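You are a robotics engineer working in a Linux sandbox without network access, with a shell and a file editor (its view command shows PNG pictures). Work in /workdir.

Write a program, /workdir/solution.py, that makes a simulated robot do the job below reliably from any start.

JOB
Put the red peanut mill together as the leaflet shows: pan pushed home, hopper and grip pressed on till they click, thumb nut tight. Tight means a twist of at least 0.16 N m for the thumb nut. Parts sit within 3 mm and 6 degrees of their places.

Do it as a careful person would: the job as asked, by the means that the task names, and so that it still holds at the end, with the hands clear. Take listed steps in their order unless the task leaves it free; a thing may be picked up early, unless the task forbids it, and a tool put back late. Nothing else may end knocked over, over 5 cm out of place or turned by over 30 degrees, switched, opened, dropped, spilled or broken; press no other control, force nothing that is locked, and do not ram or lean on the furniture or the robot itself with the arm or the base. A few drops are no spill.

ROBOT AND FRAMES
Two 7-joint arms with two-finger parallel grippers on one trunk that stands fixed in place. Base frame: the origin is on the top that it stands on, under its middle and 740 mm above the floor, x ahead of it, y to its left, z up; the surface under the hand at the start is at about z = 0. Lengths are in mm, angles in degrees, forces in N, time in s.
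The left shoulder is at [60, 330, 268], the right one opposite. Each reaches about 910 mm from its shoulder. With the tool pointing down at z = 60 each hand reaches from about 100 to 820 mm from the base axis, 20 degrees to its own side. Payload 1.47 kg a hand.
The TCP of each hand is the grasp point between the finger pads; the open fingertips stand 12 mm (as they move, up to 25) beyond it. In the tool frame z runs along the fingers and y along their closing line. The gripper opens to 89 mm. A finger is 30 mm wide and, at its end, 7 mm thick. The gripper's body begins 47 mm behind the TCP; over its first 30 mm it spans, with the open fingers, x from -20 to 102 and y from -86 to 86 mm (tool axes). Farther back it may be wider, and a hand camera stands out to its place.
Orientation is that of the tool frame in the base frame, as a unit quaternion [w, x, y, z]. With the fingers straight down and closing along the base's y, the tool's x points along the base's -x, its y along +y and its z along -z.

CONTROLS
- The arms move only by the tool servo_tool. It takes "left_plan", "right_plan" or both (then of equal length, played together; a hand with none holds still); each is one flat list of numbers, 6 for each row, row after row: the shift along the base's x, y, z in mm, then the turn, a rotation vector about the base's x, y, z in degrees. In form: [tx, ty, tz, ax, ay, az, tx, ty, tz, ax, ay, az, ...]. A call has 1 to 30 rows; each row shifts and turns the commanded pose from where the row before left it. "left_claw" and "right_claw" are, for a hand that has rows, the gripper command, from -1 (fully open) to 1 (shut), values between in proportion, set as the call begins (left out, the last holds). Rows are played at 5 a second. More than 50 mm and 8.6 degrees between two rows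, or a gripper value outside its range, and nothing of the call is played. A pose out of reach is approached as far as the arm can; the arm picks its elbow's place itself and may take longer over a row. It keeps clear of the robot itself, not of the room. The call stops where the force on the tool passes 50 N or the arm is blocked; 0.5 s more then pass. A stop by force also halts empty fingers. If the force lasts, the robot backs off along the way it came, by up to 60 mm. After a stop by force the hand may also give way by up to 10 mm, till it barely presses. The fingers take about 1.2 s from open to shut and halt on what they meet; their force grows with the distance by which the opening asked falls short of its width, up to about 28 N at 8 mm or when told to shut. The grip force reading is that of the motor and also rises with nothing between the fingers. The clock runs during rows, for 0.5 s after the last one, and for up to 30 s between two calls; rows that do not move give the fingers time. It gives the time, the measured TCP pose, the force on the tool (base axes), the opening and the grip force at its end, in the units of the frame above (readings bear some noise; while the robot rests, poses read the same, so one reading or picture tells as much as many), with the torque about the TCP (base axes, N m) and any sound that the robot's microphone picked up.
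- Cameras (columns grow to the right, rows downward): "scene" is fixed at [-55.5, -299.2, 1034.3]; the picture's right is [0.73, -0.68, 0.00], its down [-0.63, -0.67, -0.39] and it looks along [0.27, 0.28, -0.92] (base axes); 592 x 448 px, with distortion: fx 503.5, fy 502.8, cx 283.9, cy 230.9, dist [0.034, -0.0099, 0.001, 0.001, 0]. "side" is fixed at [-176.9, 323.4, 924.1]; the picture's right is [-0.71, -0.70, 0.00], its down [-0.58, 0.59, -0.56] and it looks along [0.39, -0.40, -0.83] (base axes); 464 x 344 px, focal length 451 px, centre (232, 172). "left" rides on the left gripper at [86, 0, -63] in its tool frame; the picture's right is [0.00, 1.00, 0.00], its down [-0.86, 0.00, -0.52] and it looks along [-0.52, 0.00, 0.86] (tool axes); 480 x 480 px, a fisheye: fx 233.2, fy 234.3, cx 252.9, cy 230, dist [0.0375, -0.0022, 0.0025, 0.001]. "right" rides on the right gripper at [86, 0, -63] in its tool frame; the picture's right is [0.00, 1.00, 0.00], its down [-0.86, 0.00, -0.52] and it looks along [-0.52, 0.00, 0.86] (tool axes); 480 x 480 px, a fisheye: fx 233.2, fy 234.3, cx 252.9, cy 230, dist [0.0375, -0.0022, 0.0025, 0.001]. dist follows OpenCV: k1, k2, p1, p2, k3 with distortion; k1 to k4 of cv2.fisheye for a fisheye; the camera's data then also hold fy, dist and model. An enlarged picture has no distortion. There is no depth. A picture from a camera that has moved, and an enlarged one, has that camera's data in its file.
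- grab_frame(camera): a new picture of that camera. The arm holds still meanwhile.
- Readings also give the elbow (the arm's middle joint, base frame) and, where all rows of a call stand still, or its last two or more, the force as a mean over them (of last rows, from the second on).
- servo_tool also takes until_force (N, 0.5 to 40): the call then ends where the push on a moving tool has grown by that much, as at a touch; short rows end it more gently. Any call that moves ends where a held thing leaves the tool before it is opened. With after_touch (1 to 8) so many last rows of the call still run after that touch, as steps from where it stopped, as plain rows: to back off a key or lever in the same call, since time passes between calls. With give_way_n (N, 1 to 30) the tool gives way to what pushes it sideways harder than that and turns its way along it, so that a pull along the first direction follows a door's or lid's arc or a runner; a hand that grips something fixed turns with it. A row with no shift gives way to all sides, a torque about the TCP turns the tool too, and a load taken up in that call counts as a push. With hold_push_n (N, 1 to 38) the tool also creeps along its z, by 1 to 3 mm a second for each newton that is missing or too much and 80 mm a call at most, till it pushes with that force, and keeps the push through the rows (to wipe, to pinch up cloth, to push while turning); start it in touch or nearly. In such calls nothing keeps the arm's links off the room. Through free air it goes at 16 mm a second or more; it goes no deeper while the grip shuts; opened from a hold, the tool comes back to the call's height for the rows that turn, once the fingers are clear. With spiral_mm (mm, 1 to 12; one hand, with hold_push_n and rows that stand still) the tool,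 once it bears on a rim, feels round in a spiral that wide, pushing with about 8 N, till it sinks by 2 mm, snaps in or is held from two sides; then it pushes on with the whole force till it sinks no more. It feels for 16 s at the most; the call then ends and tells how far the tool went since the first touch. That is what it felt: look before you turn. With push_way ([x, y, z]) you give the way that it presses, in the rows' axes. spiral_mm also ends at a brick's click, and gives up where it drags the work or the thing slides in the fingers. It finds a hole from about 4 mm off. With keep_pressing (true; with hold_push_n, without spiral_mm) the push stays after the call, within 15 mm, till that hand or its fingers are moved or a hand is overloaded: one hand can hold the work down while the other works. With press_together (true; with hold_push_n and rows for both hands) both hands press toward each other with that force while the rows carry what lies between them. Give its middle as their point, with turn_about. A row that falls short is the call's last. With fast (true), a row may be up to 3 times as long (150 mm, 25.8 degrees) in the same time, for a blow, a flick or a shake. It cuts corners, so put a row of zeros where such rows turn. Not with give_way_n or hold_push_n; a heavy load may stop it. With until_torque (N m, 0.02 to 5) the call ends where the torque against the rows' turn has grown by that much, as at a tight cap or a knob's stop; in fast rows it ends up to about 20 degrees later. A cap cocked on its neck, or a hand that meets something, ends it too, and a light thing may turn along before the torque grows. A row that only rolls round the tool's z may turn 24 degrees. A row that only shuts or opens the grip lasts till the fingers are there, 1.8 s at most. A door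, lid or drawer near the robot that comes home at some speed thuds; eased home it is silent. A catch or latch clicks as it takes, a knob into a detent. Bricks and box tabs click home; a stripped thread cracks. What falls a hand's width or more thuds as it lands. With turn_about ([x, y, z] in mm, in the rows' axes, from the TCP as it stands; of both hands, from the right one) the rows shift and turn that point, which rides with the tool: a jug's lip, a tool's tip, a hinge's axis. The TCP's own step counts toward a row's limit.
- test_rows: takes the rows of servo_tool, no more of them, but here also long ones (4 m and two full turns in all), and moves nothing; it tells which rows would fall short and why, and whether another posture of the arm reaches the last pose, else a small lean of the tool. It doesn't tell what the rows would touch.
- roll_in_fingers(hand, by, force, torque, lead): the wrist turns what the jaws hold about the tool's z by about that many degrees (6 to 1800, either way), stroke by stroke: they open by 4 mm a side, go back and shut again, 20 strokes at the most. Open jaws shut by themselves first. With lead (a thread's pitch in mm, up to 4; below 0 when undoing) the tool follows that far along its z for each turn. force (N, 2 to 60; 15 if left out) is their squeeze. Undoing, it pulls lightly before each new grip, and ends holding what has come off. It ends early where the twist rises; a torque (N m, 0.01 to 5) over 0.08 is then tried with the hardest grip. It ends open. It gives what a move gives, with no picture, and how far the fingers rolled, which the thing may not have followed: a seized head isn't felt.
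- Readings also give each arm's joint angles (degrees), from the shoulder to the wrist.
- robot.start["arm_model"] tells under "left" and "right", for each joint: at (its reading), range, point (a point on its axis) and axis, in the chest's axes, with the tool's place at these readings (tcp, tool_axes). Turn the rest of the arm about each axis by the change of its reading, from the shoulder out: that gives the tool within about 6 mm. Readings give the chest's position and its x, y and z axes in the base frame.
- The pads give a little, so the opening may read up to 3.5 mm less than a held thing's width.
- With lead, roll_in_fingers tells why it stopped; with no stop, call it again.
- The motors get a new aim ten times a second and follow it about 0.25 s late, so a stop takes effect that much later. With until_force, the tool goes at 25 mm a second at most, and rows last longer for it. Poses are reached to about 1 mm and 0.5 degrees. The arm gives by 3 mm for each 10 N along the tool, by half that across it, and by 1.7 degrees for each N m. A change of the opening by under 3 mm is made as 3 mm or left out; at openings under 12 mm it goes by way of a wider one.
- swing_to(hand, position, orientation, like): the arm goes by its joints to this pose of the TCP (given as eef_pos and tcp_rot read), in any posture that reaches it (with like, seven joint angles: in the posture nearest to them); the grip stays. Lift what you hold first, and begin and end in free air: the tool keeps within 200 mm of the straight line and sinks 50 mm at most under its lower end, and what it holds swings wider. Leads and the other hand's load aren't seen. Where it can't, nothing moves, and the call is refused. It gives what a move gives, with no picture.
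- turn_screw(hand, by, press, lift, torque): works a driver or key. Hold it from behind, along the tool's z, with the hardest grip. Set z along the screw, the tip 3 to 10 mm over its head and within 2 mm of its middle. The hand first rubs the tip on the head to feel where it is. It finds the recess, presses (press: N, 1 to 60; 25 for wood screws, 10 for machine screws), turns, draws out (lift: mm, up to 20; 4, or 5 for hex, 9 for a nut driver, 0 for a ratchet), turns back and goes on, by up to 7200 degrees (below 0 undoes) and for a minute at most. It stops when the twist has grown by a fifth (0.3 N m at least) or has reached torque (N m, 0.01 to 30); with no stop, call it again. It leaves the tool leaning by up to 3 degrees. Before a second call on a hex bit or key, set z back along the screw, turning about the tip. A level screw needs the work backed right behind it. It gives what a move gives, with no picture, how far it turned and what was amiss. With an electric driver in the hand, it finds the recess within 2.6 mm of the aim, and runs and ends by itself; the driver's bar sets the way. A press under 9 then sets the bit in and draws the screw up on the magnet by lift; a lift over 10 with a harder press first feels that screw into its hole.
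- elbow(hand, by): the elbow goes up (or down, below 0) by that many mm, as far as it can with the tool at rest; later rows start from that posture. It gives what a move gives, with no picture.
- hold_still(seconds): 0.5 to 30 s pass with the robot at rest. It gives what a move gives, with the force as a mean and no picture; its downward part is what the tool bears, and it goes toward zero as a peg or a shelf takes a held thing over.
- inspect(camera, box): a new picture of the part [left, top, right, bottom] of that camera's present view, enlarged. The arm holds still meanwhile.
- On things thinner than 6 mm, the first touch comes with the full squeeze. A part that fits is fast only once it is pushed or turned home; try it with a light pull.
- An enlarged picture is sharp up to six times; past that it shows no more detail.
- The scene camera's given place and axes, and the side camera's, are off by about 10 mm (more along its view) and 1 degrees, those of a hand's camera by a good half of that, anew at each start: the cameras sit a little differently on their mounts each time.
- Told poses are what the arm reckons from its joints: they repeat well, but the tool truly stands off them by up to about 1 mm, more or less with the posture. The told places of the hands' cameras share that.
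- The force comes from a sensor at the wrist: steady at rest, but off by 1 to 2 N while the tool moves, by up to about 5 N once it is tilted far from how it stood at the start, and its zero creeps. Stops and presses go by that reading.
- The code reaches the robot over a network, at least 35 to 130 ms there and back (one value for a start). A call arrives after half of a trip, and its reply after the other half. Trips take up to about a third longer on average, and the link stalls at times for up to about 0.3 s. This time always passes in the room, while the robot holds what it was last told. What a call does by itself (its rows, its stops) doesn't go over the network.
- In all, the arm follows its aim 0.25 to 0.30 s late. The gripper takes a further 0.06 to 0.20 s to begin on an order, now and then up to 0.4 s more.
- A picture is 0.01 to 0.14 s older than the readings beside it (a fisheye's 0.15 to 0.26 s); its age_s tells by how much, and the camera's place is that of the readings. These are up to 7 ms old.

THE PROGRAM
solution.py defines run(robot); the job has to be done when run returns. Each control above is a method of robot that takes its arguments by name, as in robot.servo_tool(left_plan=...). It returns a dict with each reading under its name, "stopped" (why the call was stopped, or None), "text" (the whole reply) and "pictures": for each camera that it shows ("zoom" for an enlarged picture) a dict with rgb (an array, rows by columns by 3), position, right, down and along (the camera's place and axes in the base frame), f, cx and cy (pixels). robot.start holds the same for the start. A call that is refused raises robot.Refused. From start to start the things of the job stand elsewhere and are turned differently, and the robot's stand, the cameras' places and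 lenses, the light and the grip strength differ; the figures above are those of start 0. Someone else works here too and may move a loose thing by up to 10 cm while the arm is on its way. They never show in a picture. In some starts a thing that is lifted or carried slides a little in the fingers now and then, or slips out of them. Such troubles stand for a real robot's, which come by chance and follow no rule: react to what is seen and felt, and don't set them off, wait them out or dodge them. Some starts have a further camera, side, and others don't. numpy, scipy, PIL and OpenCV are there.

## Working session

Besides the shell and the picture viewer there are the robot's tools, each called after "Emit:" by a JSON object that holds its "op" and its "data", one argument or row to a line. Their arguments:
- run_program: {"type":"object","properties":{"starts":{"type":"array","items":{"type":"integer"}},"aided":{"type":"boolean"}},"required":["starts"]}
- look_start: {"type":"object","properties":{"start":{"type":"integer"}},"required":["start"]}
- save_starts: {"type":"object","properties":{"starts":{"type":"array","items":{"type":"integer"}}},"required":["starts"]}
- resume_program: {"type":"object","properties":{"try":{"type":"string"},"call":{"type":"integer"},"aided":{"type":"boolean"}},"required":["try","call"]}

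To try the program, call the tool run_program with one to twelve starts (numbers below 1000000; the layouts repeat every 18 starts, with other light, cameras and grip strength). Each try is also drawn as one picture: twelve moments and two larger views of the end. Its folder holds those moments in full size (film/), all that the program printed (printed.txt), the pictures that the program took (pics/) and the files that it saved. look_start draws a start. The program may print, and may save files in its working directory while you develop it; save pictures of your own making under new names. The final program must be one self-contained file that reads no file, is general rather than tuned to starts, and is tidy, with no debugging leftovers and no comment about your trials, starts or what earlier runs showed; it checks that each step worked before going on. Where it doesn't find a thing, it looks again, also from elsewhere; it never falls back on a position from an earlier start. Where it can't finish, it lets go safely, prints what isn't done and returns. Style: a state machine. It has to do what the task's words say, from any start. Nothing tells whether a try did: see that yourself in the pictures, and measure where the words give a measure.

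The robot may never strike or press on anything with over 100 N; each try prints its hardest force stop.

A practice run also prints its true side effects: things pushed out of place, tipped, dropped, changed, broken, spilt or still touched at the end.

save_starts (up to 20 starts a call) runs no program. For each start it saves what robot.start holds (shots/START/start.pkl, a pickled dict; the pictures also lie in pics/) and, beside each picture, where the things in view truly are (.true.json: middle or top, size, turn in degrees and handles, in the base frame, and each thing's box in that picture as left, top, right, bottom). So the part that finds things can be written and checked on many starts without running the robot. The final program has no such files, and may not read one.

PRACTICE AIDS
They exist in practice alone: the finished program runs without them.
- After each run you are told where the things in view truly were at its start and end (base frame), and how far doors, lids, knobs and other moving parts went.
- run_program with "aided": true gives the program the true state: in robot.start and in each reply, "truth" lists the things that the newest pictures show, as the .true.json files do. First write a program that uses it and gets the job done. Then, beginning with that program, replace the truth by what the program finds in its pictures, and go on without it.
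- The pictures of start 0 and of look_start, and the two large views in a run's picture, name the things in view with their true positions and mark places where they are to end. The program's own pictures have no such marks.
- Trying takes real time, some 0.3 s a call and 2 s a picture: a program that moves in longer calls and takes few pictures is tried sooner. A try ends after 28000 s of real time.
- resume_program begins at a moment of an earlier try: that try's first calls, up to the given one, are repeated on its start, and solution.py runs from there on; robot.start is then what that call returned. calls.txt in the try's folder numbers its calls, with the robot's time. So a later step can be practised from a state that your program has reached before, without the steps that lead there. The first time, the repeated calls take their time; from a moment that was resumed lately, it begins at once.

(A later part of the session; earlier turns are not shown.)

Emit:
{"op": "run_program", "data": {
  "starts": [1,9]
}}

```text
start 1: the program ran to its end; ended at 503 s after 337 calls; force stops 0; side effects: none; picture: runs/052_start1/film.png
truly, at the start (base frame, mm): peanut mill middle [279.0, 64.0, 90.0], turned -94.0 degrees; catch pan middle [256.0, 202.0, 26.0], turned 51.0 degrees; ring burr middle [226.0, -110.0, 20.0], turned 179.0 degrees; auger middle [285.0, -304.0, 15.0], turned -13.0 degrees; hopper cover middle [368.0, 298.0, 17.0], turned -7.0 degrees; crank middle [452.0, -94.0, 21.0], turned -82.0 degrees; hopper middle [283.0, 349.0, 36.0], turned -138.0 degrees; thumb nut middle [464.0, 184.0, 16.0], turned 37.0 degrees; crank grip middle [437.0, -341.0, 14.0], turned 117.0 degrees; mill leaflet middle [611.0, 8.0, 133.0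], turned -91.0 degrees; mill board middle [329.0, 61.0, 12.0], turned -94.0 degrees
truly, at the end (base frame, mm): peanut mill middle [279.0, 64.0, 90.0], turned -94.0 degrees; catch pan middle [256.0, 202.0, 26.0], turned 51.0 degrees; ring burr middle [226.0, -110.0, 20.0], turned 179.0 degrees; auger middle [285.0, -304.0, 15.0], turned -13.0 degrees; hopper cover middle [368.0, 298.0, 17.0], turned -7.0 degrees; crank middle [452.0, -94.0, 21.0], turned -82.0 degrees; hopper middle [283.0, 349.0, 36.0], turned -138.0 degrees; thumb nut middle [464.0, 184.0, 16.0], turned 37.0 degrees; crank grip middle [432.0, 95.0, 27.0], turned -57.0 degrees; mill leaflet middle [611.0, 8.0, 133.0], turned -91.0 degrees; mill board middle [329.0, 61.0, 12.0], turned -94.0 degrees
grip, set_down: the grip has left the right hand
grip, pick: the grip has left the left hand
grip, pick: no way was found
grip, pick: no way was found
grip, pick: no way was found

start 9: the program ran to its end; ended at 847 s after 549 calls; force stops 0; side effects: none; picture: runs/052_start9/film.png
truly, at the start (base frame, mm): peanut mill middle [338.0, 59.0, 90.0], turned -5.0 degrees; catch pan middle [155.0, 188.0, 24.0], turned 49.0 degrees; ring burr middle [214.0, 59.0, 20.0], turned -94.0 degrees; auger middle [285.0, -336.0, 15.0], turned 171.0 degrees; hopper cover middle [402.0, 339.0, 17.0], turned -155.0 degrees; crank middle [274.0, 215.0, 21.0], turned 110.0 degrees; hopper middle [359.0, 219.0, 36.0], turned -78.0 degrees; thumb nut middle [252.0, 431.0, 8.0], turned 37.0 degrees; crank grip middle [279.0, -150.0, 22.0], turned 156.0 degrees; mill leaflet middle [600.0, 64.0, 133.0], turned -91.0 degrees; mill board middle [310.0, 48.0, 12.0], turned -94.0 degrees
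truly, at the end (base frame, mm): peanut mill middle [338.0, 59.0, 90.0], turned -5.0 degrees; catch pan middle [155.0, 188.0, 24.0], turned 49.0 degrees; ring burr middle [214.0, 59.0, 20.0], turned -94.0 degrees; auger middle [285.0, -336.0, 15.0], turned 171.0 degrees; hopper cover middle [402.0, 339.0, 17.0], turned -155.0 degrees; crank middle [274.0, 215.0, 21.0], turned 110.0 degrees; hopper middle [359.0, 219.0, 36.0], turned -78.0 degrees; thumb nut middle [252.0, 431.0, 8.0], turned 37.0 degrees; crank grip middle [139.0, 343.0, 14.0], turned -19.0 degrees; mill leaflet middle [600.0, 64.0, 133.0], turned -91.0 degrees; mill board middle [310.0, 48.0, 12.0], turned -94.0 degrees
grip, pick: thrown
grip, pick: thrown
grip, pick: thrown
grip, pick: thrown
grip, nudge: no way was found
grip, nudge: no way was found
grip, nudge: no way was found
grip, nudge: no way was found
grip, nudge: no way was found
grip, nudge: no way was found
Not done: grip
```

```bash
cd /workdir && for r in 1 9; do echo == $r; grep -v "^   ease\|^   slide\|confirm\|!! TR" runs/052_start$r/log.txt | tail -n +13 | cut -c1-170 | head -85; done
```

```text
== 1
  ## FAULT endwise
   begin right cost 21.6 w38 yaw 0 lean 90 at [-23.5   6.3  19. ] q [19, -5, -13, 132, -12, 64, -14]
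   > 116 r  p [441.0, -336.2, 38.6] F [0.1, 0.6, 0.7] w 38.1
118 grip carry (sim 190, real 196)
  ## READY grip
118 grip set_down (sim 190, real 196)
   > 123 swing_to ['heard: thud', 'stopped (right hand): the held thing left the tool; the commanded pose is now the measured one']
  PRINT grip, set_down: the grip has left the right hand
123 grip recover (sim 195, real 203)
124 grip seek (sim 196, real 205)
   examine 139 grip [0.75, 0.7] w0.67 n414 [317.9 -87.4  22.3] tilt 83 yaw -98 
139 grip pick (sim 216, real 226)
   begin left cost 3.4 w29 yaw 180 lean -60 at [-17.3   0.   37. ] q [66, 29, -7, 85, -2, 88, -24]
   > 152 l  p [321.0, -103.6, 41.3] F [1.2, 0.7, -0.1] w 28.9
   > 175 swing_to ['heard: thud', 'stopped (left hand): the held thing left the tool; the commanded pose is now the measured one']
  PRINT grip, pick: the grip has left the left hand
175 grip recover (sim 267, real 289)
176 grip seek (sim 268, real 291)
   examine 190 grip [0.44, 0.4] w0.32 n416 [622.8 298.2  20.1] tilt 0 yaw 0 
190 grip pick (sim 287, real 311)
   begin left cost 1.8 w29 yaw -120 lean 0 at [ 0.   0.  44.5] q [13, 21, -12, 100, 5, 60, 60]
   > 201 l  p [623.9, 296.9, 45.2] F [-0.3, 0.1, 0.4] w 28.6
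  PRINT grip, pick: no way was found
203 grip recover (sim 316, real 343)
203 grip carry (sim 316, real 343)
  ## READY grip
203 grip set_down (sim 316, real 343)
   begin left cost 1.4 to [-41.1 130.9   0.1] tilt 0 q [42, -2, -10, 128, 0, 55, 3]
   measure 224 grip [0.54, 0.53] w0.46 n329 [ 0.5 -0.7 -0.1] [-0.  -0.6 -0. ] 
   > 237 l ['stopped in row 1 (left hand): touch'] p [433.4, 94.8, 53.4] F [0.0, 0.6, 1.2] w 28.6
   examine 248 grip [0.57, 0.58] w0.54 n415 [432.8  95.5  27.6] tilt 0 yaw -90 
248 grip pick (sim 371, real 412)
   begin left cost 1.6 w29 yaw -120 lean 0 at [ 0.   0.  44.5] q [42, -3, -10, 128, -1, 55, 3]
   > 257 l  p [432.6, 95.3, 52.8] F [-0.1, 0.4, 0.3] w 28.6
  PRINT grip, pick: no way was found
259 grip recover (sim 394, real 437)
259 grip carry (sim 394, real 437)
  ## READY grip
259 grip set_down (sim 394, real 437)
   begin left cost 1.5 to [-41.1 130.9   0.1] tilt 0 q [42, -2, -10, 128, -1, 55, 33]
   measure 268 grip [0.46, 0.47] w0.41 n369 [ 0.5 -0.1  0.3] [ 1.9 -0.3 -0. ] 
   > 281 l ['stopped in row 1 (left hand): touch'] p [434.0, 94.7, 53.1] F [0.2, 0.4, 0.6] w 28.6
   examine 292 grip [0.56, 0.58] w0.54 n415 [432.4  94.8  27.6] tilt 1 yaw 0 
292 grip pick (sim 436, real 489)
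   begin left cost 1.6 w29 yaw 120 lean 0 at [ 0.  -0.  44.5] q [42, -2, -10, 128, -1, 55, -27]
   > 301 l  p [432.1, 94.7, 53.3] F [0.0, 0.2, 0.9] w 28.9
  PRINT grip, pick: no way was found
303 grip recover (sim 458, real 513)
303 grip carry (sim 458, real 513)
  ## READY grip
303 grip set_down (sim 458, real 513)
   begin left cost 1.5 to [-41.1 130.9   0.1] tilt 0 q [42, -2, -10, 128, -1, 55, 33]
   measure 313 grip [0.43, 0.48] w0.39 n370 [ 0.4  0.1 -0.2] [ 1.5  0.2 -0. ] 
   > 325 l ['stopped in row 1 (left hand): touch'] p [433.4, 94.7, 53.7] F [0.6, 0.3, 0.8] w 28.9
   examine 337 grip [0.56, 0.58] w0.54 n414 [432.   94.8  27.6] tilt 0 yaw 0 
337 None review (sim 503, real 573)
truth {}
end 337 sim 502.6 real 573 {} mill [299.1  62.6   7.9] -93.8
== 9
  ## FAULT endwise
   begin left cost 21.6 w38 yaw 117 lean -90 at [-21.9  -0.   19. ] q [72, 9, -5, 117, -1, 48, -47]
   > 117 l  p [276.7, -147.8, 45.0] F [0.0, 0.1, 0.5] w 38.0
119 grip carry (sim 196, real 200)
  ## READY grip
119 grip set_down (sim 196, real 200)
   begin left cost 18.2 to [-137.3 -167.4   12. ] tilt 90 q [74, 7, -5, 117, 3, 71, 7]
   measure 127 grip [0.6, 0.65] w0.51 n288 [ 0.4  0.2 -0.6] [-0.4  0.4  0.3] 
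   examine 148 grip [0.66, 0.77] w0.68 n406 [203.5 -68.8  22.5] tilt 83 yaw 97 
148 grip pick (sim 236, real 255)
   begin right cost 3.3 w29 yaw 165 lean -60 at [-16.7   4.5  37. ] q [61, -10, -8, 136, 9, 74, 21]
   > 158 r  p [217.2, -61.5, 40.6] F [0.1, -0.5, 0.5] w 28.4
   begin right cost 1.0 None q [1, 20, -6, 106, 37, 62, 66]
   > 185 r  p [598.8, -265.3, 156.7] F [0.2, -0.7, 0.1] w 0.0
  ## THROWN wall [ 698.6 -247.7    0. ]
  PRINT grip, pick: thrown
185 grip recover (sim 290, real 315)
186 grip seek (sim 292, real 316)
   examine 200 grip [0.58, 0.5] w0.46 n423 [ 661.  -250.1   14.3] tilt 86 yaw -82 
200 grip pick (sim 312, real 337)
   begin right cost 25.4 w38 yaw 117 lean -90 at [-21.7 -13.1  19. ] q [17, 18, -7, 109, -10, 39, -158]
   > 212 r  p [648.1, -246.0, 35.3] F [0.0, -0.5, 0.2] w 38.0
   begin right cost 0.9 None q [70, -23, -5, 151, -2, 82, 2]
   > 244 r  p [145.2, -155.4, 157.3] F [0.0, 0.0, 0.1] w 0.0
  ## THROWN foot [  88.9 -270.7    0. ]
  PRINT grip, pick: thrown
244 grip recover (sim 377, real 418)
245 grip seek (sim 379, real 419)
   examine 257 grip [0.67, 0.56] w0.58 n431 [ 111.5 -236.    13.7] tilt 83 yaw 154 
257 grip pick (sim 395, real 438)
   > 261 test_rows ["and would fall short: row 2 (row 2: the arm would meet the robot's body; short by 9.0 mm and 0.0 degrees; no c"]
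   > 264 test_rows ["and would fall short: row 2 (row 2: the arm would meet the robot's body; short by 9.0 mm and 0.0 degrees; no c"]
   begin left cost 27.5 w38 yaw 117 lean 90 at [-21.1 -12.2  19. ] q [74, 5, 1, 130, 41, 28, 121]
   > 277 l  p [115.7, -223.9, 35.3] F [0.4, -0.1, 0.4] w 38.0
   begin left cost 0.6 None q [8, 8, -14, 124, 5, 34, -9]
   > 326 l  p [592.3, 372.0, 163.6] F [0.3, 0.1, 0.4] w 0.0
  ## THROWN wall [698.6 372.3   0. ]
  PRINT grip, pick: thrown
326 grip recover (sim 490, real 556)
327 grip seek (sim 492, real 557)
   examine 341 grip [0.56, 0.53] w0.49 n351 [599.1 362.8  14.6] tilt 83 yaw 56 
341 grip pick (sim 510, real 579)
   begin left cost 3.7 w29 yaw 180 lean -60 at [-17.3   0.   37. ] q [-6, 17, -9, 109, 31, 59, 64]
   > 353 l  p [596.3, 378.9, 33.4] F [0.3, 0.2, 0.5] w 28.8
   begin left cost 2.4 None q [41, -32, -8, 159, -22, 83, -53]
   > 379 l  p [239.3, 303.4, 156.5] F [0.5, 0.3, 0.0] w 0.0
  ## THROWN foot [125.9 326.9   0. ]
  PRINT grip, pick: thrown
379 grip recover (sim 569, real 646)
380 grip seek (sim 571, real 648)
   examine 392 grip [0.2, 0.42] w0.02 n366 [489.  238.5  18.5] tilt 76 yaw 179 
   examine 398 grip [0.65, 0.64] w0.61 n421 [139.3 342.3  15.2] tilt 84 yaw -93 
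398 grip pick (sim 593, real 679)
   > 401 test_rows ["and would fall short: row 1, 2 (row 1: the arm would meet the robot's body; short by 19.0 mm and 0.0 degrees; "]
401 grip nudge (sim 600, real 686)
  PRINT grip, nudge: no way was found
401 grip recover (sim 600, real 687)
401 grip seek (sim 600, real 687)
   examine 414 grip [0.03, 0.23] w0.10 n421 [69.7 49.5 13.6] tilt 81 yaw -5 
   examine 426 grip [0.21, 0.23] w0.11 n198 [-135.7  587.1   22.6] tilt 106 yaw -156 
   examine 432 grip [0.63, 0.64] w0.60 n421 [139.9 342.9  15.2] tilt 84 yaw -76 
432 grip pick (sim 653, real 756)
   > 434 test_rows ["and would fall short: row 1, 2 (row 1: the arm would meet the robot's body; short by 18.0 mm and 0.0 degrees; "]
434 grip nudge (sim 660, real 761)
  PRINT grip, nudge: no way was found
434 grip recover (sim 660, real 762)
434 grip seek (sim 660, real 762)
   examine 446 grip [0.6, 0.64] w0.59 n431 [139.5 342.7  15.1] tilt 84 yaw -92 
446 grip pick (sim 677, real 783)
   > 448 test_rows ["and would fall short: row 1, 2 (row 1: the arm would meet the robot's body; short by 19.0 mm and 0.0 degrees; "]
448 grip nudge (sim 683, real 789)
  PRINT grip, nudge: no way was found
448 grip recover (sim 683, real 790)
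448 grip seek (sim 683, real 790)
   examine 461 grip [0.03, 0.19] w0.09 n407 [61.6 43.4 13.5] tilt 89 yaw 131 
   examine 470 grip [0.62, 0.64] w0.61 n410 [139.  342.7  14.8] tilt 84 yaw -92 
470 grip pick (sim 712, real 823)
   > 472 test_rows ["and would fall short: row 1, 2 (row 1: the arm would meet the robot's body; short by 18.0 mm and 0.0 degrees; "]
472 grip nudge (sim 718, real 828)
  PRINT grip, nudge: no way was found
472 grip recover (sim 718, real 829)
472 grip seek (sim 718, real 829)
   examine 486 grip [0.01, 0.2] w0.07 n408 [70.5 50.9 15.8] tilt 78 yaw 1 
   examine 504 grip [0.3, 0.37] w0.20 n370 [-143.1  616.4   23.1] tilt 90 yaw -168 
   examine 504 grip [0.3, 0.37] w0.20 n370 [-143.1  616.4   23.1] tilt 90 yaw -168 
```

```bash
cd /workdir && cat tools/mk.sh && wc -l src/*.py && ls runs | tail -5
```

```text
#!/bin/bash
# usage: mk.sh [try call] ; STOP=part
cd /workdir; cat src/*.py tools/harness.py > solution.py
[ -n "$1" ] && sed -i "s/^RESUME=None.*/RESUME=('$1',$2)/" solution.py
[ -n "$STOP" ] && sed -i "s/^STOP_AFTER=None/STOP_AFTER='$STOP'/" solution.py
[ -n "$DROPS" ] && sed -i "s/^DROPS={}/DROPS=$DROPS/" solution.py
[ -n "$FAULTS" ] && sed -i "s/^FAULTS=set()/FAULTS=$FAULTS/" solution.py
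python3 -c "import ast;ast.parse(open('solution.py').read())" && echo built
    96 src/a_head.py
   161 src/b1_shapes.py
    91 src/b2_models.py
   226 src/b3_vision.py
    95 src/c_arm.py
   132 src/d_rig.py
   218 src/e_space.py
   110 src/f_find.py
   101 src/g1_world.py
    84 src/g2_locate.py
   175 src/h_scout.py
   346 src/i_plan.py
   234 src/j_work.py
   477 src/k_job.py
  2546 total
050_start6
051_start6
052_start1
052_start9
grip0.npy
```

```bash
cd /workdir && cp -r src src_052 && cat src/a_head.py src/c_arm.py src/d_rig.py src/e_space.py
```

```text
"""Assembles the peanut mill as its leaflet shows.

Lengths are in mm, angles in degrees, poses are 4 x 4 matrices in the robot's base frame.
"""
import contextlib
import functools
import itertools
from collections import Counter, namedtuple

import cv2
import numpy as np
from scipy.linalg import block_diag
from scipy.ndimage import map_coordinates
from scipy.optimize import least_squares
from scipy.spatial.transform import Rotation

HANDS = ("left", "right")
EX, EY, EZ = np.eye(3)


def other(hand):
    return HANDS[hand == "left"]


def side(hand):
    return 1 if hand == "left" else -1


# ---------------------------------------------------------------- poses

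def unit(v):
    v = np.asarray(v, float)
    return v / (np.linalg.norm(v, axis=-1, keepdims=True) + 1e-12)


def pose(position=(0, 0, 0), rotation=None):
    T = np.eye(4)
    T[:3, 3] = position
    if rotation is not None:
        T[:3, :3] = rotation
    return T


def shift(x=0.0, y=0.0, z=0.0):
    return pose((x, y, z))


def turn(axis, degrees, about=(0, 0, 0)):
    R = Rotation.from_rotvec(unit(axis) * degrees, degrees=True).as_matrix()
    return pose(np.asarray(about, float) - R @ about, R)


def inv(T):
    return pose(-T[:3, :3].T @ T[:3, 3], T[:3, :3].T)


def apply(T, points):
    return np.asarray(points, float) @ T[:3, :3].T + T[:3, 3]


def rotvec(R):
    return Rotation.from_matrix(R[..., :3, :3]).as_rotvec(degrees=True)


def twist(x):
    """The pose of a shift and a rotation vector in radians."""
    return pose(x[:3], Rotation.from_rotvec(x[3:6]).as_matrix())


def angle(a, b):
    return float(np.degrees(np.arccos(np.clip(unit(a) @ unit(b), -1, 1))))


def heading(v):
    return float(np.degrees(np.arctan2(v[1], v[0])))


def wrap(degrees, period=360):
    return (degrees + period / 2) % period - period / 2


def gap(A, B):
    """The distance and the angle between two poses."""
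    return (float(np.linalg.norm(A[:3, 3] - B[:3, 3])),
            float(np.linalg.norm(rotvec(A[:3, :3] @ B[:3, :3].T))))


def blend(A, B, s):
    R = Rotation.from_rotvec(s * rotvec(B[:3, :3] @ A[:3, :3].T), degrees=True).as_matrix()
    return pose(A[:3, 3] + s * (B[:3, 3] - A[:3, 3]), R @ A[:3, :3])


def tool_down(position, yaw=0.0, lean=0.0):
    """Fingers down; the camera looks toward yaw, and the tips lean that way."""
    return pose(position) @ turn(EZ, yaw) @ turn(EY, 180 - lean)


# ---------------------------------------------------------------- arm kinematics

class Arm:
    """Forward and inverse kinematics of one arm, for many postures at once."""

    WRIST = 200.0
    EASY = np.array([45.0, -15.0, -10.0, 120.0, 0.0, 80.0, 0.0])
    STIFFNESS = np.array([0.15, 0.6, 1.0, 0.3, 0.7, 0.3, 0.05])
    LIMITS = np.array([(-120, 170), (-55, 105), (-170, 170), (20, 174), (-175, 175), (-70, 140), (-175, 175)]).T
    SEEDS = np.array([[0, -20, 0, 125, 0, 80, 0], [50, -50, -60, 125, -40, 80, 0], [-50, -50, 60, 125, 40, 80, 0],
                      [0, -10, 0, 150, 100, 60, 0], [0, -10, 0, 150, -100, 60, 0],
                      [0, -10, 0, 155, 150, -30, 0], [0, -10, 0, 155, -150, -30, 0]], float)

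    def __init__(self, model, chest):
        self.at = np.array(model["at"])
        self.low, self.high = np.clip(np.array(model["range"]).T, *self.LIMITS)
        self.points = apply(chest, model["point"])
        self.axes = unit(model["axis"]) @ chest[:3, :3].T
        u, _, v = np.linalg.svd(np.array(model["tool_axes"]).T)
        self.tool = chest @ pose(model["tcp"], u @ v)
        self.cross = np.array([np.cross(a, np.eye(3)).T for a in self.axes])

    def chain(self, q):
        """The tool's poses, and the points and axes of the joints."""
        q = np.radians(np.atleast_2d(q) - self.at)
        R, t = np.tile(np.eye(3), (len(q), 1, 1)), np.zeros((len(q), 3))
        points, axes = [], []
        for i, K in enumerate(self.cross):
            points.append(R @ self.points[i] + t)
            axes.append(R @ self.axes[i])
            s, c = np.sin(q[:, i])[:, None, None], np.cos(q[:, i])[:, None, None]
            R = R @ (np.eye(3) + s * K + (1 - c) * (K @ K))
            t = points[-1] - R @ self.points[i]
        T = np.tile(np.eye(4), (len(q), 1, 1))
        T[:, :3, :3], T[:, :3, 3] = R, t
        return T @ self.tool, np.stack(points, 1), np.stack(axes, 1)

    def margin(self, q):
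        return np.minimum(q - self.low, self.high - q).min(-1)

    def solve(self, goals, q, steps=25, relax=0.0):
        """Postures for the goals, starting from q; relax draws them toward an easy one."""
        q = np.array(np.broadcast_to(q, (max(len(goals), len(np.atleast_2d(q))), 7)), float)
        for step in range(steps + 1):
            T, points, axes = self.chain(q)
            swing = rotvec(goals[:, :3, :3] @ T[:, :3, :3].transpose(0, 2, 1))
            error = np.c_[(goals[:, :3, 3] - T[:, :3, 3]) / 4, swing]
            size = np.linalg.norm(error, axis=1)
            if step == steps or (not relax and size.max() < 0.05):
                return q, size < 0.3
            arms = np.cross(axes, T[:, None, :3, 3] - points) * np.radians(1) / 4
            J = np.concatenate([arms, axes], 2).transpose(0, 2, 1)
            pull = np.zeros_like(q)
            if relax and step < steps - 4:
                pull = self.STIFFNESS * (self.EASY - q) * 0.25
                pull += np.maximum(0, self.low + 22 - q) - np.maximum(0, q - self.high + 22)
                pull = np.clip(pull * relax, -12, 12)
            error = error * np.minimum(1, 35 / (size + 1e-9))[:, None] - np.einsum("nij,nj->ni", J, pull)
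            x = np.linalg.solve(J @ J.transpose(0, 2, 1) + 0.003 * np.eye(6), error[..., None])[..., 0]
            q = np.clip(q + pull + np.einsum("nij,ni->nj", J, x), self.low + 1, self.high - 1)

    def postures(self, goals):
        """Several postures for each goal: the goals' indices and the joint angles."""
        index = np.repeat(np.arange(len(goals)), len(self.SEEDS))
        q = np.tile(self.SEEDS, (len(goals), 1))
        wrist = goals[index, :3, 3] - self.WRIST * goals[index, :3, 2] - self.points[0]
        q[:, 0] += np.degrees(np.arctan2(wrist[:, 1], wrist[:, 0])) * self.axes[0, 2]
        T, _, axes = self.chain(q)
        across, wanted = T[:, :3, 0], goals[index, :3, 0]
        roll = np.arctan2(np.sum(np.cross(across, wanted) * axes[:, 6], 1), np.sum(across * wanted, 1))
        q[:, 6] = np.clip(np.degrees(roll), -150, 150)
        q, reached = self.solve(goals[index], q, 28, 1.0)
        return index[reached], q[reached]

    def balls(self, q):
        """The tool's poses, and spheres round the links from the shoulder to the flange."""
        T, p, axes = self.chain(q)
        forearm, last = unit(axes[:, 4] * np.sum(axes[:, 4] * (p[:, 4] - p[:, 3]), 1)[:, None]), T[:, :3, 2]
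        centres = ([p[:, 1] + t * (p[:, 2] - p[:, 1]) for t in (0, 0.35, 0.7)] + [p[:, 3]] +
                   [p[:, 4] - s * forearm for s in (290, 210, 135, 65, 0)] + [p[:, 6] - s * last for s in (95, 35)])
        radii = np.broadcast_to(np.array([80, 72, 68, 85, 62, 54, 52, 52, 58, 48, 46])[:, None], (len(T), 11, 1))
        return T, np.concatenate([np.stack(centres, 1), radii], 2)

    def freedom(self, q):
        """How readily the tool moves in its worst direction: zero in a singular posture."""
        T, points, axes = self.chain(q)
        arms = np.cross(axes, (T[:, :3, 3] - self.WRIST * T[:, :3, 2])[:, None] - points) / 300
        return np.linalg.svd(np.concatenate([arms, axes], 2), compute_uv=False)[:, -1]

    def strain(self, q):
        """How far a posture is from an easy one and how near to the joints' ends."""
        near = np.maximum(0, 25 - np.minimum(q - self.low, self.high - q))
        return (self.STIFFNESS * (q - self.EASY) ** 2).sum(-1) / 4000 + (near ** 2).sum(-1) / 150



# ---------------------------------------------------------------- the robot

class Trouble(Exception):
    """A step didn't go as planned."""


class Refusal(Trouble):
    """The robot wouldn't carry out a call."""


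class Blocked(Trouble):
    """No arm has a way to where it is needed."""


class Moved(Trouble):
    """The mill isn't where it was last seen."""


class Slipped(Trouble):
    """A part is still in the hand, but not as it was taken."""


def told_camera(picture):
    u, _, v = np.linalg.svd(np.c_[picture["right"], picture["down"], picture["along"]])
    return pose(picture["position"], u @ v)


class Rig:
    """The robot's controls and latest readings, in terms of poses."""

    def __init__(self, robot):
        self.robot, self.now, self.snaps = robot, robot.start, 0
        chest = pose(self.now["chest position"], np.array(self.now["chest axes"]).T)
        self.arms = {hand: Arm(self.now["arm_model"][hand], chest) for hand in HANDS}
        self.lenses = {hand: self.now["pictures"][hand] for hand in HANDS}
        self.mounts = {hand: inv(self.tool(hand)) @ told_camera(self.lenses[hand]) for hand in HANDS}
        self.aims = {hand: self.tool(hand) for hand in HANDS}
        self.settled = False

    def call(self, name, **arguments):
        try:
            reply = getattr(self.robot, name)(**arguments)
        except self.robot.Refused as refusal:
            raise Refusal(f"{name} was refused: {refusal}") from None
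        if "left_eef_pos" in reply:
            self.now = reply
        self.snaps += "snap" in reply["text"]
        return reply

    def tool(self, hand):
        w, x, y, z = self.now[hand + "_tcp_rot"]
        return pose(self.now[hand + "_eef_pos"], Rotation.from_quat((x, y, z, w)).as_matrix())

    def joints(self, hand):
        return np.array(self.now[hand + "_joint angles"], float)

    def opening(self, hand):
        return float(np.clip(self.now[hand + "_width"], 0, FULL_OPENING))

    def force(self, hand):
        return np.array(self.now[hand + "_force"], float)

    def wrench(self, hand):
        """The force, and the torque in N mm."""
        return np.array([self.force(hand), 1000 * np.array(self.now[hand + "_wrist_torque"])])

    def grips(self, hand):
        return self.opening(hand) > 3 and self.now[hand + "_grasp_force"] > 8

    def rows(self, hand, rows, **options):
        """Plays the rows; tells whether they were stopped."""
        self.settled = False
        return bool(self.call("servo_tool", **{hand + "_plan": np.ravel(rows).tolist()}, **options)["stopped"])

    def step(self, hand, offset, swing=(0, 0, 0), speed=100.0, **options):
        """Shifts and turns the commanded pose; tells whether that was stopped."""
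        count = max(1, int(np.ceil(max(np.linalg.norm(offset) * 5 / speed, np.linalg.norm(swing) / 6))))
        row = np.r_[offset, swing] / count
        stopped = any(self.rows(hand, [row] * min(30, count - done), **options) for done in range(0, count, 30))
        aim = self.aims[hand]
        aim = pose(aim[:3, 3] + offset, turn(swing, np.linalg.norm(swing))[:3, :3] @ aim[:3, :3])
        self.aims[hand] = self.tool(hand) if stopped else aim
        return stopped

    def move(self, hand, goal, speed=100.0, **options):
        """Goes straight to a pose, making up for some of the last miss; tells whether it was stopped."""
        here = self.aims[hand] = blend(self.aims[hand], self.tool(hand), 0.3)
        return self.step(hand, goal[:3, 3] - here[:3, 3], rotvec(goal @ inv(here)), speed, **options)

    def can_follow(self, hand, way):
        """Whether the robot would take the hand straight through some poses."""
        rows = [np.r_[(b - a)[:3, 3], rotvec(b @ inv(a))] for a, b in itertools.pairwise([self.aims[hand], *way])]
        return "fall short" not in self.call("test_rows", **{hand + "_plan": np.ravel(rows).tolist()})["text"]

    def swing(self, hand, posture):
        """Swings to a posture; tells whether the arm took about that one."""
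        goal = self.arms[hand].chain(posture)[0][0]
        x, y, z, w = Rotation.from_matrix(goal[:3, :3]).as_quat().tolist()
        self.settled = False
        try:
            reply = self.call("swing_to", hand=hand, position=goal[:3, 3].tolist(), orientation=[w, x, y, z],
                              like=posture.tolist())
        except Refusal:
            return False
        self.aims[hand] = goal
        if gap(self.tool(hand), goal)[0] > 5:
            self.aims[hand] = self.tool(hand)
            raise Trouble(f"the {hand} arm's swing was cut short: {reply['stopped']}")
        return np.abs(self.joints(hand) - posture).max() < 45

    def jaws(self, hand, opening):
        self.rows(hand, np.zeros(6), **{hand + "_claw": float(np.clip(1 - 2 * opening / FULL_OPENING, -1, 1))})

    def rest(self):
        if not self.settled:
            self.call("hold_still", seconds=0.5)
        self.settled = True

    def look(self, hand, point, radius):
        """An enlarged picture of the surroundings of a point."""
        self.rest()
        tool = self.tool(hand)
        lens = View(self.lenses[hand], tool @ self.mounts[hand])
        size = np.array(lens.rgb.shape[1::-1])
        half = np.clip(radius * lens.scale(point), size.min() / 12, size.min() / 3.6)
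        middle = np.clip(lens.project(point)[0], half, size - half)
        box = np.rint(np.r_[middle - half, middle + half]).astype(int).tolist()
        picture = self.call("inspect", camera=hand, box=box)["pictures"]["zoom"]
        screens = [screen for each in HANDS for screen in gripper_screens(self.tool(each), self.opening(each))]
        return View(picture, lens.camera, screens)


# ---------------------------------------------------------------- keeping clear

def fill(x0, x1, y0, y1, z0, z1, radius, margin):
    """Rows of a centre and a radius: spheres that fill a box, and a margin round it."""
    rows = [np.linspace(a + 0.8 * radius, b - 0.8 * radius, 1 + int(np.ceil((b - a - 1.6 * radius) / 1.4 / radius)))
            if b - a > 2 * radius else [(a + b) / 2] for a, b in ((x0, x1), (y0, y1), (z0, z1))]
    return np.array([(*centre, radius + margin) for centre in itertools.product(*rows)])


PAD_BALLS = np.vstack([fill(-15, 15, 0, 7, -9, 0, 3.5, 0.3), fill(-15, 15, 0, 12.5, -38, -7, 6.25, 0.5)])
SHELL_BALLS = np.vstack([fill(-24, 28, -52, 52, -72, -47, 9, 2), fill(-32, 34, -54, 54, -160, -68, 22, 3),
                         fill(73, 110, -13, 13, -102, -63, 10, 4), fill(35, 75, -12, 12, -130, -95, 14, 3),
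                         fill(-57, -30, -25, 25, -125, -80, 13.5, 3), fill(-38, 38, -52, 52, -185, -145, 25, 3)])
HULL_BALLS = np.array([(0, 25, -5, 38), (0, -25, -5, 38), (0, 50, -60, 42), (0, -50, -60, 42), (0, 0, -115, 66),
                       (88, 0, -84, 34), (-42, 0, -102, 36), (0, 0, -165, 54)], float)


def pad_balls(opening):
    pad = PAD_BALLS + (0, opening / 2, fingertip(opening), 0)
    return np.vstack([pad, pad * (1, -1, 1, 1)])


def shell_balls(opening):
    """The gripper behind its pads."""
    knuckle = [np.interp(opening, (0, 44, 89), values) for values in ((0, 0, 0), (39, 58, 74), (-42, -52, -68))]
    links = np.c_[np.linspace((0, opening / 2 + 15, fingertip(opening) - 40), knuckle, 4), np.full(4, 15.0)]
    return np.vstack([links, links * (1, -1, 1, 1), SHELL_BALLS])


def gripper_balls(opening):
    return np.vstack([pad_balls(opening), shell_balls(opening)])


@functools.cache
def body_balls(body):
    balls = fill(*np.ravel([body.low, body.high], "F"), 5.5, 1)
    return balls[body.distance(balls[:, :3]) < 2]


def carried(poses, balls):
    """The spheres at each of the poses."""
    poses = np.reshape(poses, (-1, 4, 4))
    centres = balls[:, :3] @ poses[:, :3, :3].transpose(0, 2, 1) + poses[:, None, :3, 3]
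    return np.concatenate([centres, np.broadcast_to(balls[:, 3:], (len(poses), len(balls), 1))], 2)


def room_among(things, balls, most=25.0):
    """For each set of spheres, how far it is from the things (body, pose), up to a limit."""
    centres, radii = balls[..., :3].reshape(-1, 3), balls[..., 3].ravel()
    room = np.full(len(radii), float(most))
    for group in (np.flatnonzero(radii <= 18), np.flatnonzero(radii > 18)):
        if len(group):
            points, size = centres[group], radii[group]
            limit = size.max() + most
            low, high = points.min(0) - limit, points.max(0) + limit
            for body, at in things:
                middle, half = apply(at, body.centre), np.abs(at[:3, :3]) @ (body.high - body.centre)
                if np.all((middle + half > low) & (middle - half < high)):
                    room[group] = np.minimum(room[group], body.distance(apply(inv(at), points), limit) - size)
    return room.reshape(balls.shape[:2]).min(1)


def room_between(balls, others):
    """For each set of spheres, how far it is from the other spheres."""
    others = others if others.ndim == 3 else others[None]
    apart = np.linalg.norm(balls[:, :, None, :3] - others[:, None, :, :3], axis=3)
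    return (apart - balls[:, :, None, 3] - others[:, None, :, 3]).min((1, 2))


def whole_arm(arm, q):
    tools, links = arm.balls(q)
    return np.concatenate([links, carried(tools, HULL_BALLS)], 1)


def arm_room(arm, q, things):
    """How far the links are from the things, and the wrist and hand from the upper arm and the other shoulder."""
    balls = whole_arm(arm, q)
    return np.min([room_among(things, balls[:, 3:11]), room_between(balls[:, 8:], balls[:, :3]) + 12,
                   room_between(balls[:, 8:], balls[:, :1] * (1, -1, 1, 1)) - 10], 0)


def reach(arm, ways, things):
    """For each way (poses that the tool goes through) the least strain, and the posture to begin it in."""
    costs, firsts = np.full(len(ways), np.inf), np.zeros((len(ways), 7))
    wrists = ways[:, :, :3, 3] - arm.WRIST * ways[:, :, :3, 2]
    near = np.flatnonzero(np.linalg.norm(wrists - arm.points[0], axis=2).max(1) < 720)
    if not len(near):
        return costs, firsts
    index, first = arm.postures(ways[near, 0])
    index, q, cost = near[index], first, np.zeros(len(first))
    for station in range(ways.shape[1]):
        if not len(q):
            return costs, firsts
        q, reached = arm.solve(ways[index, station], q, 8)
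        room, freedom = arm_room(arm, q, things), arm.freedom(q) if ways.shape[1] > 1 else 1
        cost = np.maximum(cost, arm.strain(q) + np.maximum(0, 20 - room) / 15 + np.maximum(0, 0.3 - freedom) * 20)
        good = reached & (arm.margin(q) > 4) & (room > 3) & (freedom > 0.14)
        index, first, q, cost = index[good], first[good], q[good], cost[good]
    order = np.argsort(-cost)
    costs[index[order]], firsts[index[order]] = cost[order], first[order]
    return costs, firsts


class Router:
    """Finds swings that take an arm from one posture to another, clear of the hazards and the other arm."""

    SCATTER = (40, 25, 30, 25, 45, 40, 45)

    def __init__(self, arm, hazards, balls, other):
        self.arm, (*self.things, self.layer), self.balls, self.other = arm, hazards, balls, other
        self.random = np.random.default_rng()

    def rooms(self, q):
        """For each posture the room from what is known to be there, and from the layer where parts might lie."""
        whole, hand = whole_arm(self.arm, q), carried(self.arm.chain(q)[0], self.balls)
        known = room_among(self.things, hand), arm_room(self.arm, q, self.things) + 8, room_between(whole, self.other)
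        layer = room_among([self.layer], hand), room_among([self.layer], whole[:, 3:11]) + 8
        return np.c_[np.min(known, 0), np.min(layer, 0)]

    def room(self, q):
        return self.rooms(q).min(1)

    def clear(self, a, b):
        """Whether the swing keeps its distance; near its ends it needs no more than they have."""
        for spacing in (12.0, 1.5):
            q = np.linspace(a, b, 3 + int(np.abs(b - a).max() / spacing))
            rooms, tcp = self.rooms(q), self.arm.chain(q)[0][:, None, :3, 3]
            needed = [rooms[end] - 2 + 0.12 * np.linalg.norm(tcp - tcp[end], axis=2) for end in (0, -1)]
            if np.any(rooms < np.minimum(np.minimum(*needed), 16)):
                return False
        return True

    def raised(self, q, heights):
        tool = self.arm.chain(q)[0][0]
        higher, reached = self.arm.solve(np.array([shift(z=h) @ tool for h in heights]), q, 16, 0.3)
        return [each for each in higher[reached & (self.room(higher) > 12)] if self.clear(q, each)]

    def pieces(self, a, b):
        """The swing cut into pieces that neither sag nor stray far from a straight line."""
        tcp = self.arm.chain(np.linspace(a, b, 13))[0][:, :3, 3]
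        stray = np.linalg.norm(np.cross(tcp - tcp[0], unit(tcp[-1] - tcp[0])), axis=1).max()
        if stray < 120 and tcp[:, 2].min() > min(tcp[0, 2], tcp[-1, 2]) - 25 and np.abs(b - a).max() < 170:
            return [b]
        return self.pieces(a, (a + b) / 2) + self.pieces((a + b) / 2, b)

    def explore(self, starts, goals):
        """A chain of postures from one of the starts to one of the goals, by trees that grow from both ends."""
        trees = [[q] for q in starts], [[q] for q in goals]
        for attempt in range(900):
            growing, facing = trees[attempt % 2], trees[1 - attempt % 2]
            target = self.random.normal(starts[0] + self.random.random() * (goals[0] - starts[0]), self.SCATTER)
            branch = min(growing, key=lambda branch: np.linalg.norm(branch[-1] - target))
            steps = np.linspace(1, 0.2, 5)[:, None] * np.clip(target - branch[-1], -60, 60) + branch[-1]
            steps = steps[(self.room(steps) > 18) & (self.arm.margin(steps) > 3) &
                          (self.arm.chain(steps)[0][:, 2, 3] < 600)]
            if len(steps) and self.clear(branch[-1], steps[0]):
                growing.append(branch + [steps[0]])
                partner = min(facing, key=lambda branch: np.linalg.norm(branch[-1] - steps[0]))
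                if self.clear(steps[0], partner[-1]):
                    return (growing[-1] + partner[::-1])[::1 - 2 * (attempt % 2)]
        return []

    def shortened(self, chain):
        """The chain without the postures that can be passed by."""
        last = next(i for i in range(len(chain) - 1, 0, -1) if i == 1 or self.clear(chain[0], chain[i]))
        return chain[:1] + (self.shortened(chain[last:]) if last < len(chain) - 1 else chain[-1:])

    def chains(self, start, goal):
        """Lists of postures from the start to the goal, the plainest first."""
        yield [start, goal]
        ups, downs = (self.raised(q, (50, 110, 190, 280)) for q in (start, goal))
        pairs = itertools.product([[]] + [[q] for q in ups], [[]] + [[q] for q in downs])
        lifts = sorted((a + b for a, b in pairs), key=lambda way: sum(self.arm.chain(q)[0][0, 2, 3] for q in way))
        yield from ([start, *lift, goal] for lift in lifts[1:])
        found = (self.explore([start, *ups], [goal, *downs]) for _ in range(3))
        found = [self.shortened([start, *chain, goal]) for chain in itertools.takewhile(len, found)]
        yield from sorted(found, key=lambda chain: np.linalg.norm(np.diff(chain, axis=0), axis=1).sum())

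    def route(self, start, goal, refused):
        """The postures to swing to in turn, none of them near a refused one; it is empty if there is no way."""
        for chain in self.chains(start, goal):
            if all(self.clear(*leg) for leg in itertools.pairwise(chain)):
                stops = [q for leg in itertools.pairwise(chain) for q in self.pieces(*leg)]
                if all(np.abs(stop - each).max() > 15 for stop in stops[:-1] for each in refused):
                    return stops
        return []

    def paced(self, chain):
        """The chain in steps so short that the hand gathers little speed."""
        steps = [chain[:1]]
        for a, b in itertools.pairwise(chain):
            tcp = self.arm.chain(np.linspace(a, b, 13))[0][:, :3, 3]
            count = max(np.linalg.norm(np.diff(tcp, axis=0), axis=1).sum() / 35, np.abs(b - a).max() / 20)
            steps.append(np.linspace(a, b, 2 + int(count))[1:])
        return np.vstack(steps)

    def lowered(self, chain):
        """The chain with the tool, between its ends, as low as there is room for."""
        levels, index = [chain], np.arange(len(chain))
        depths, sinking = np.zeros(len(chain), int), (index > 0) & (index < index[-1])
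        while sinking.any():
            q, reached = self.arm.solve(shift(z=-12) @ self.arm.chain(levels[-1])[0], levels[-1], 6)
            sinking &= reached & (self.room(q) > 20) & (self.arm.margin(q) > 4)
            depths += sinking
            levels.append(q)
        while True:
            depths = (depths + 4 * np.abs(index - index[:, None])).min(1)
            low = np.array(levels)[depths, index]
            tight = [leg for leg in np.c_[index[:-1], index[1:]] if depths[leg].any() and not self.clear(*low[leg])]
            if not tight:
                return low
            depths[tight] = np.maximum(0, depths[tight] - 1)

    def gentle(self, start, stops):
        """The stops for a loaded hand: it goes slowly and low, so that a part that slips out doesn't get far."""
        return list(self.paced(self.lowered(self.paced([start, *stops]))))[1:]
```

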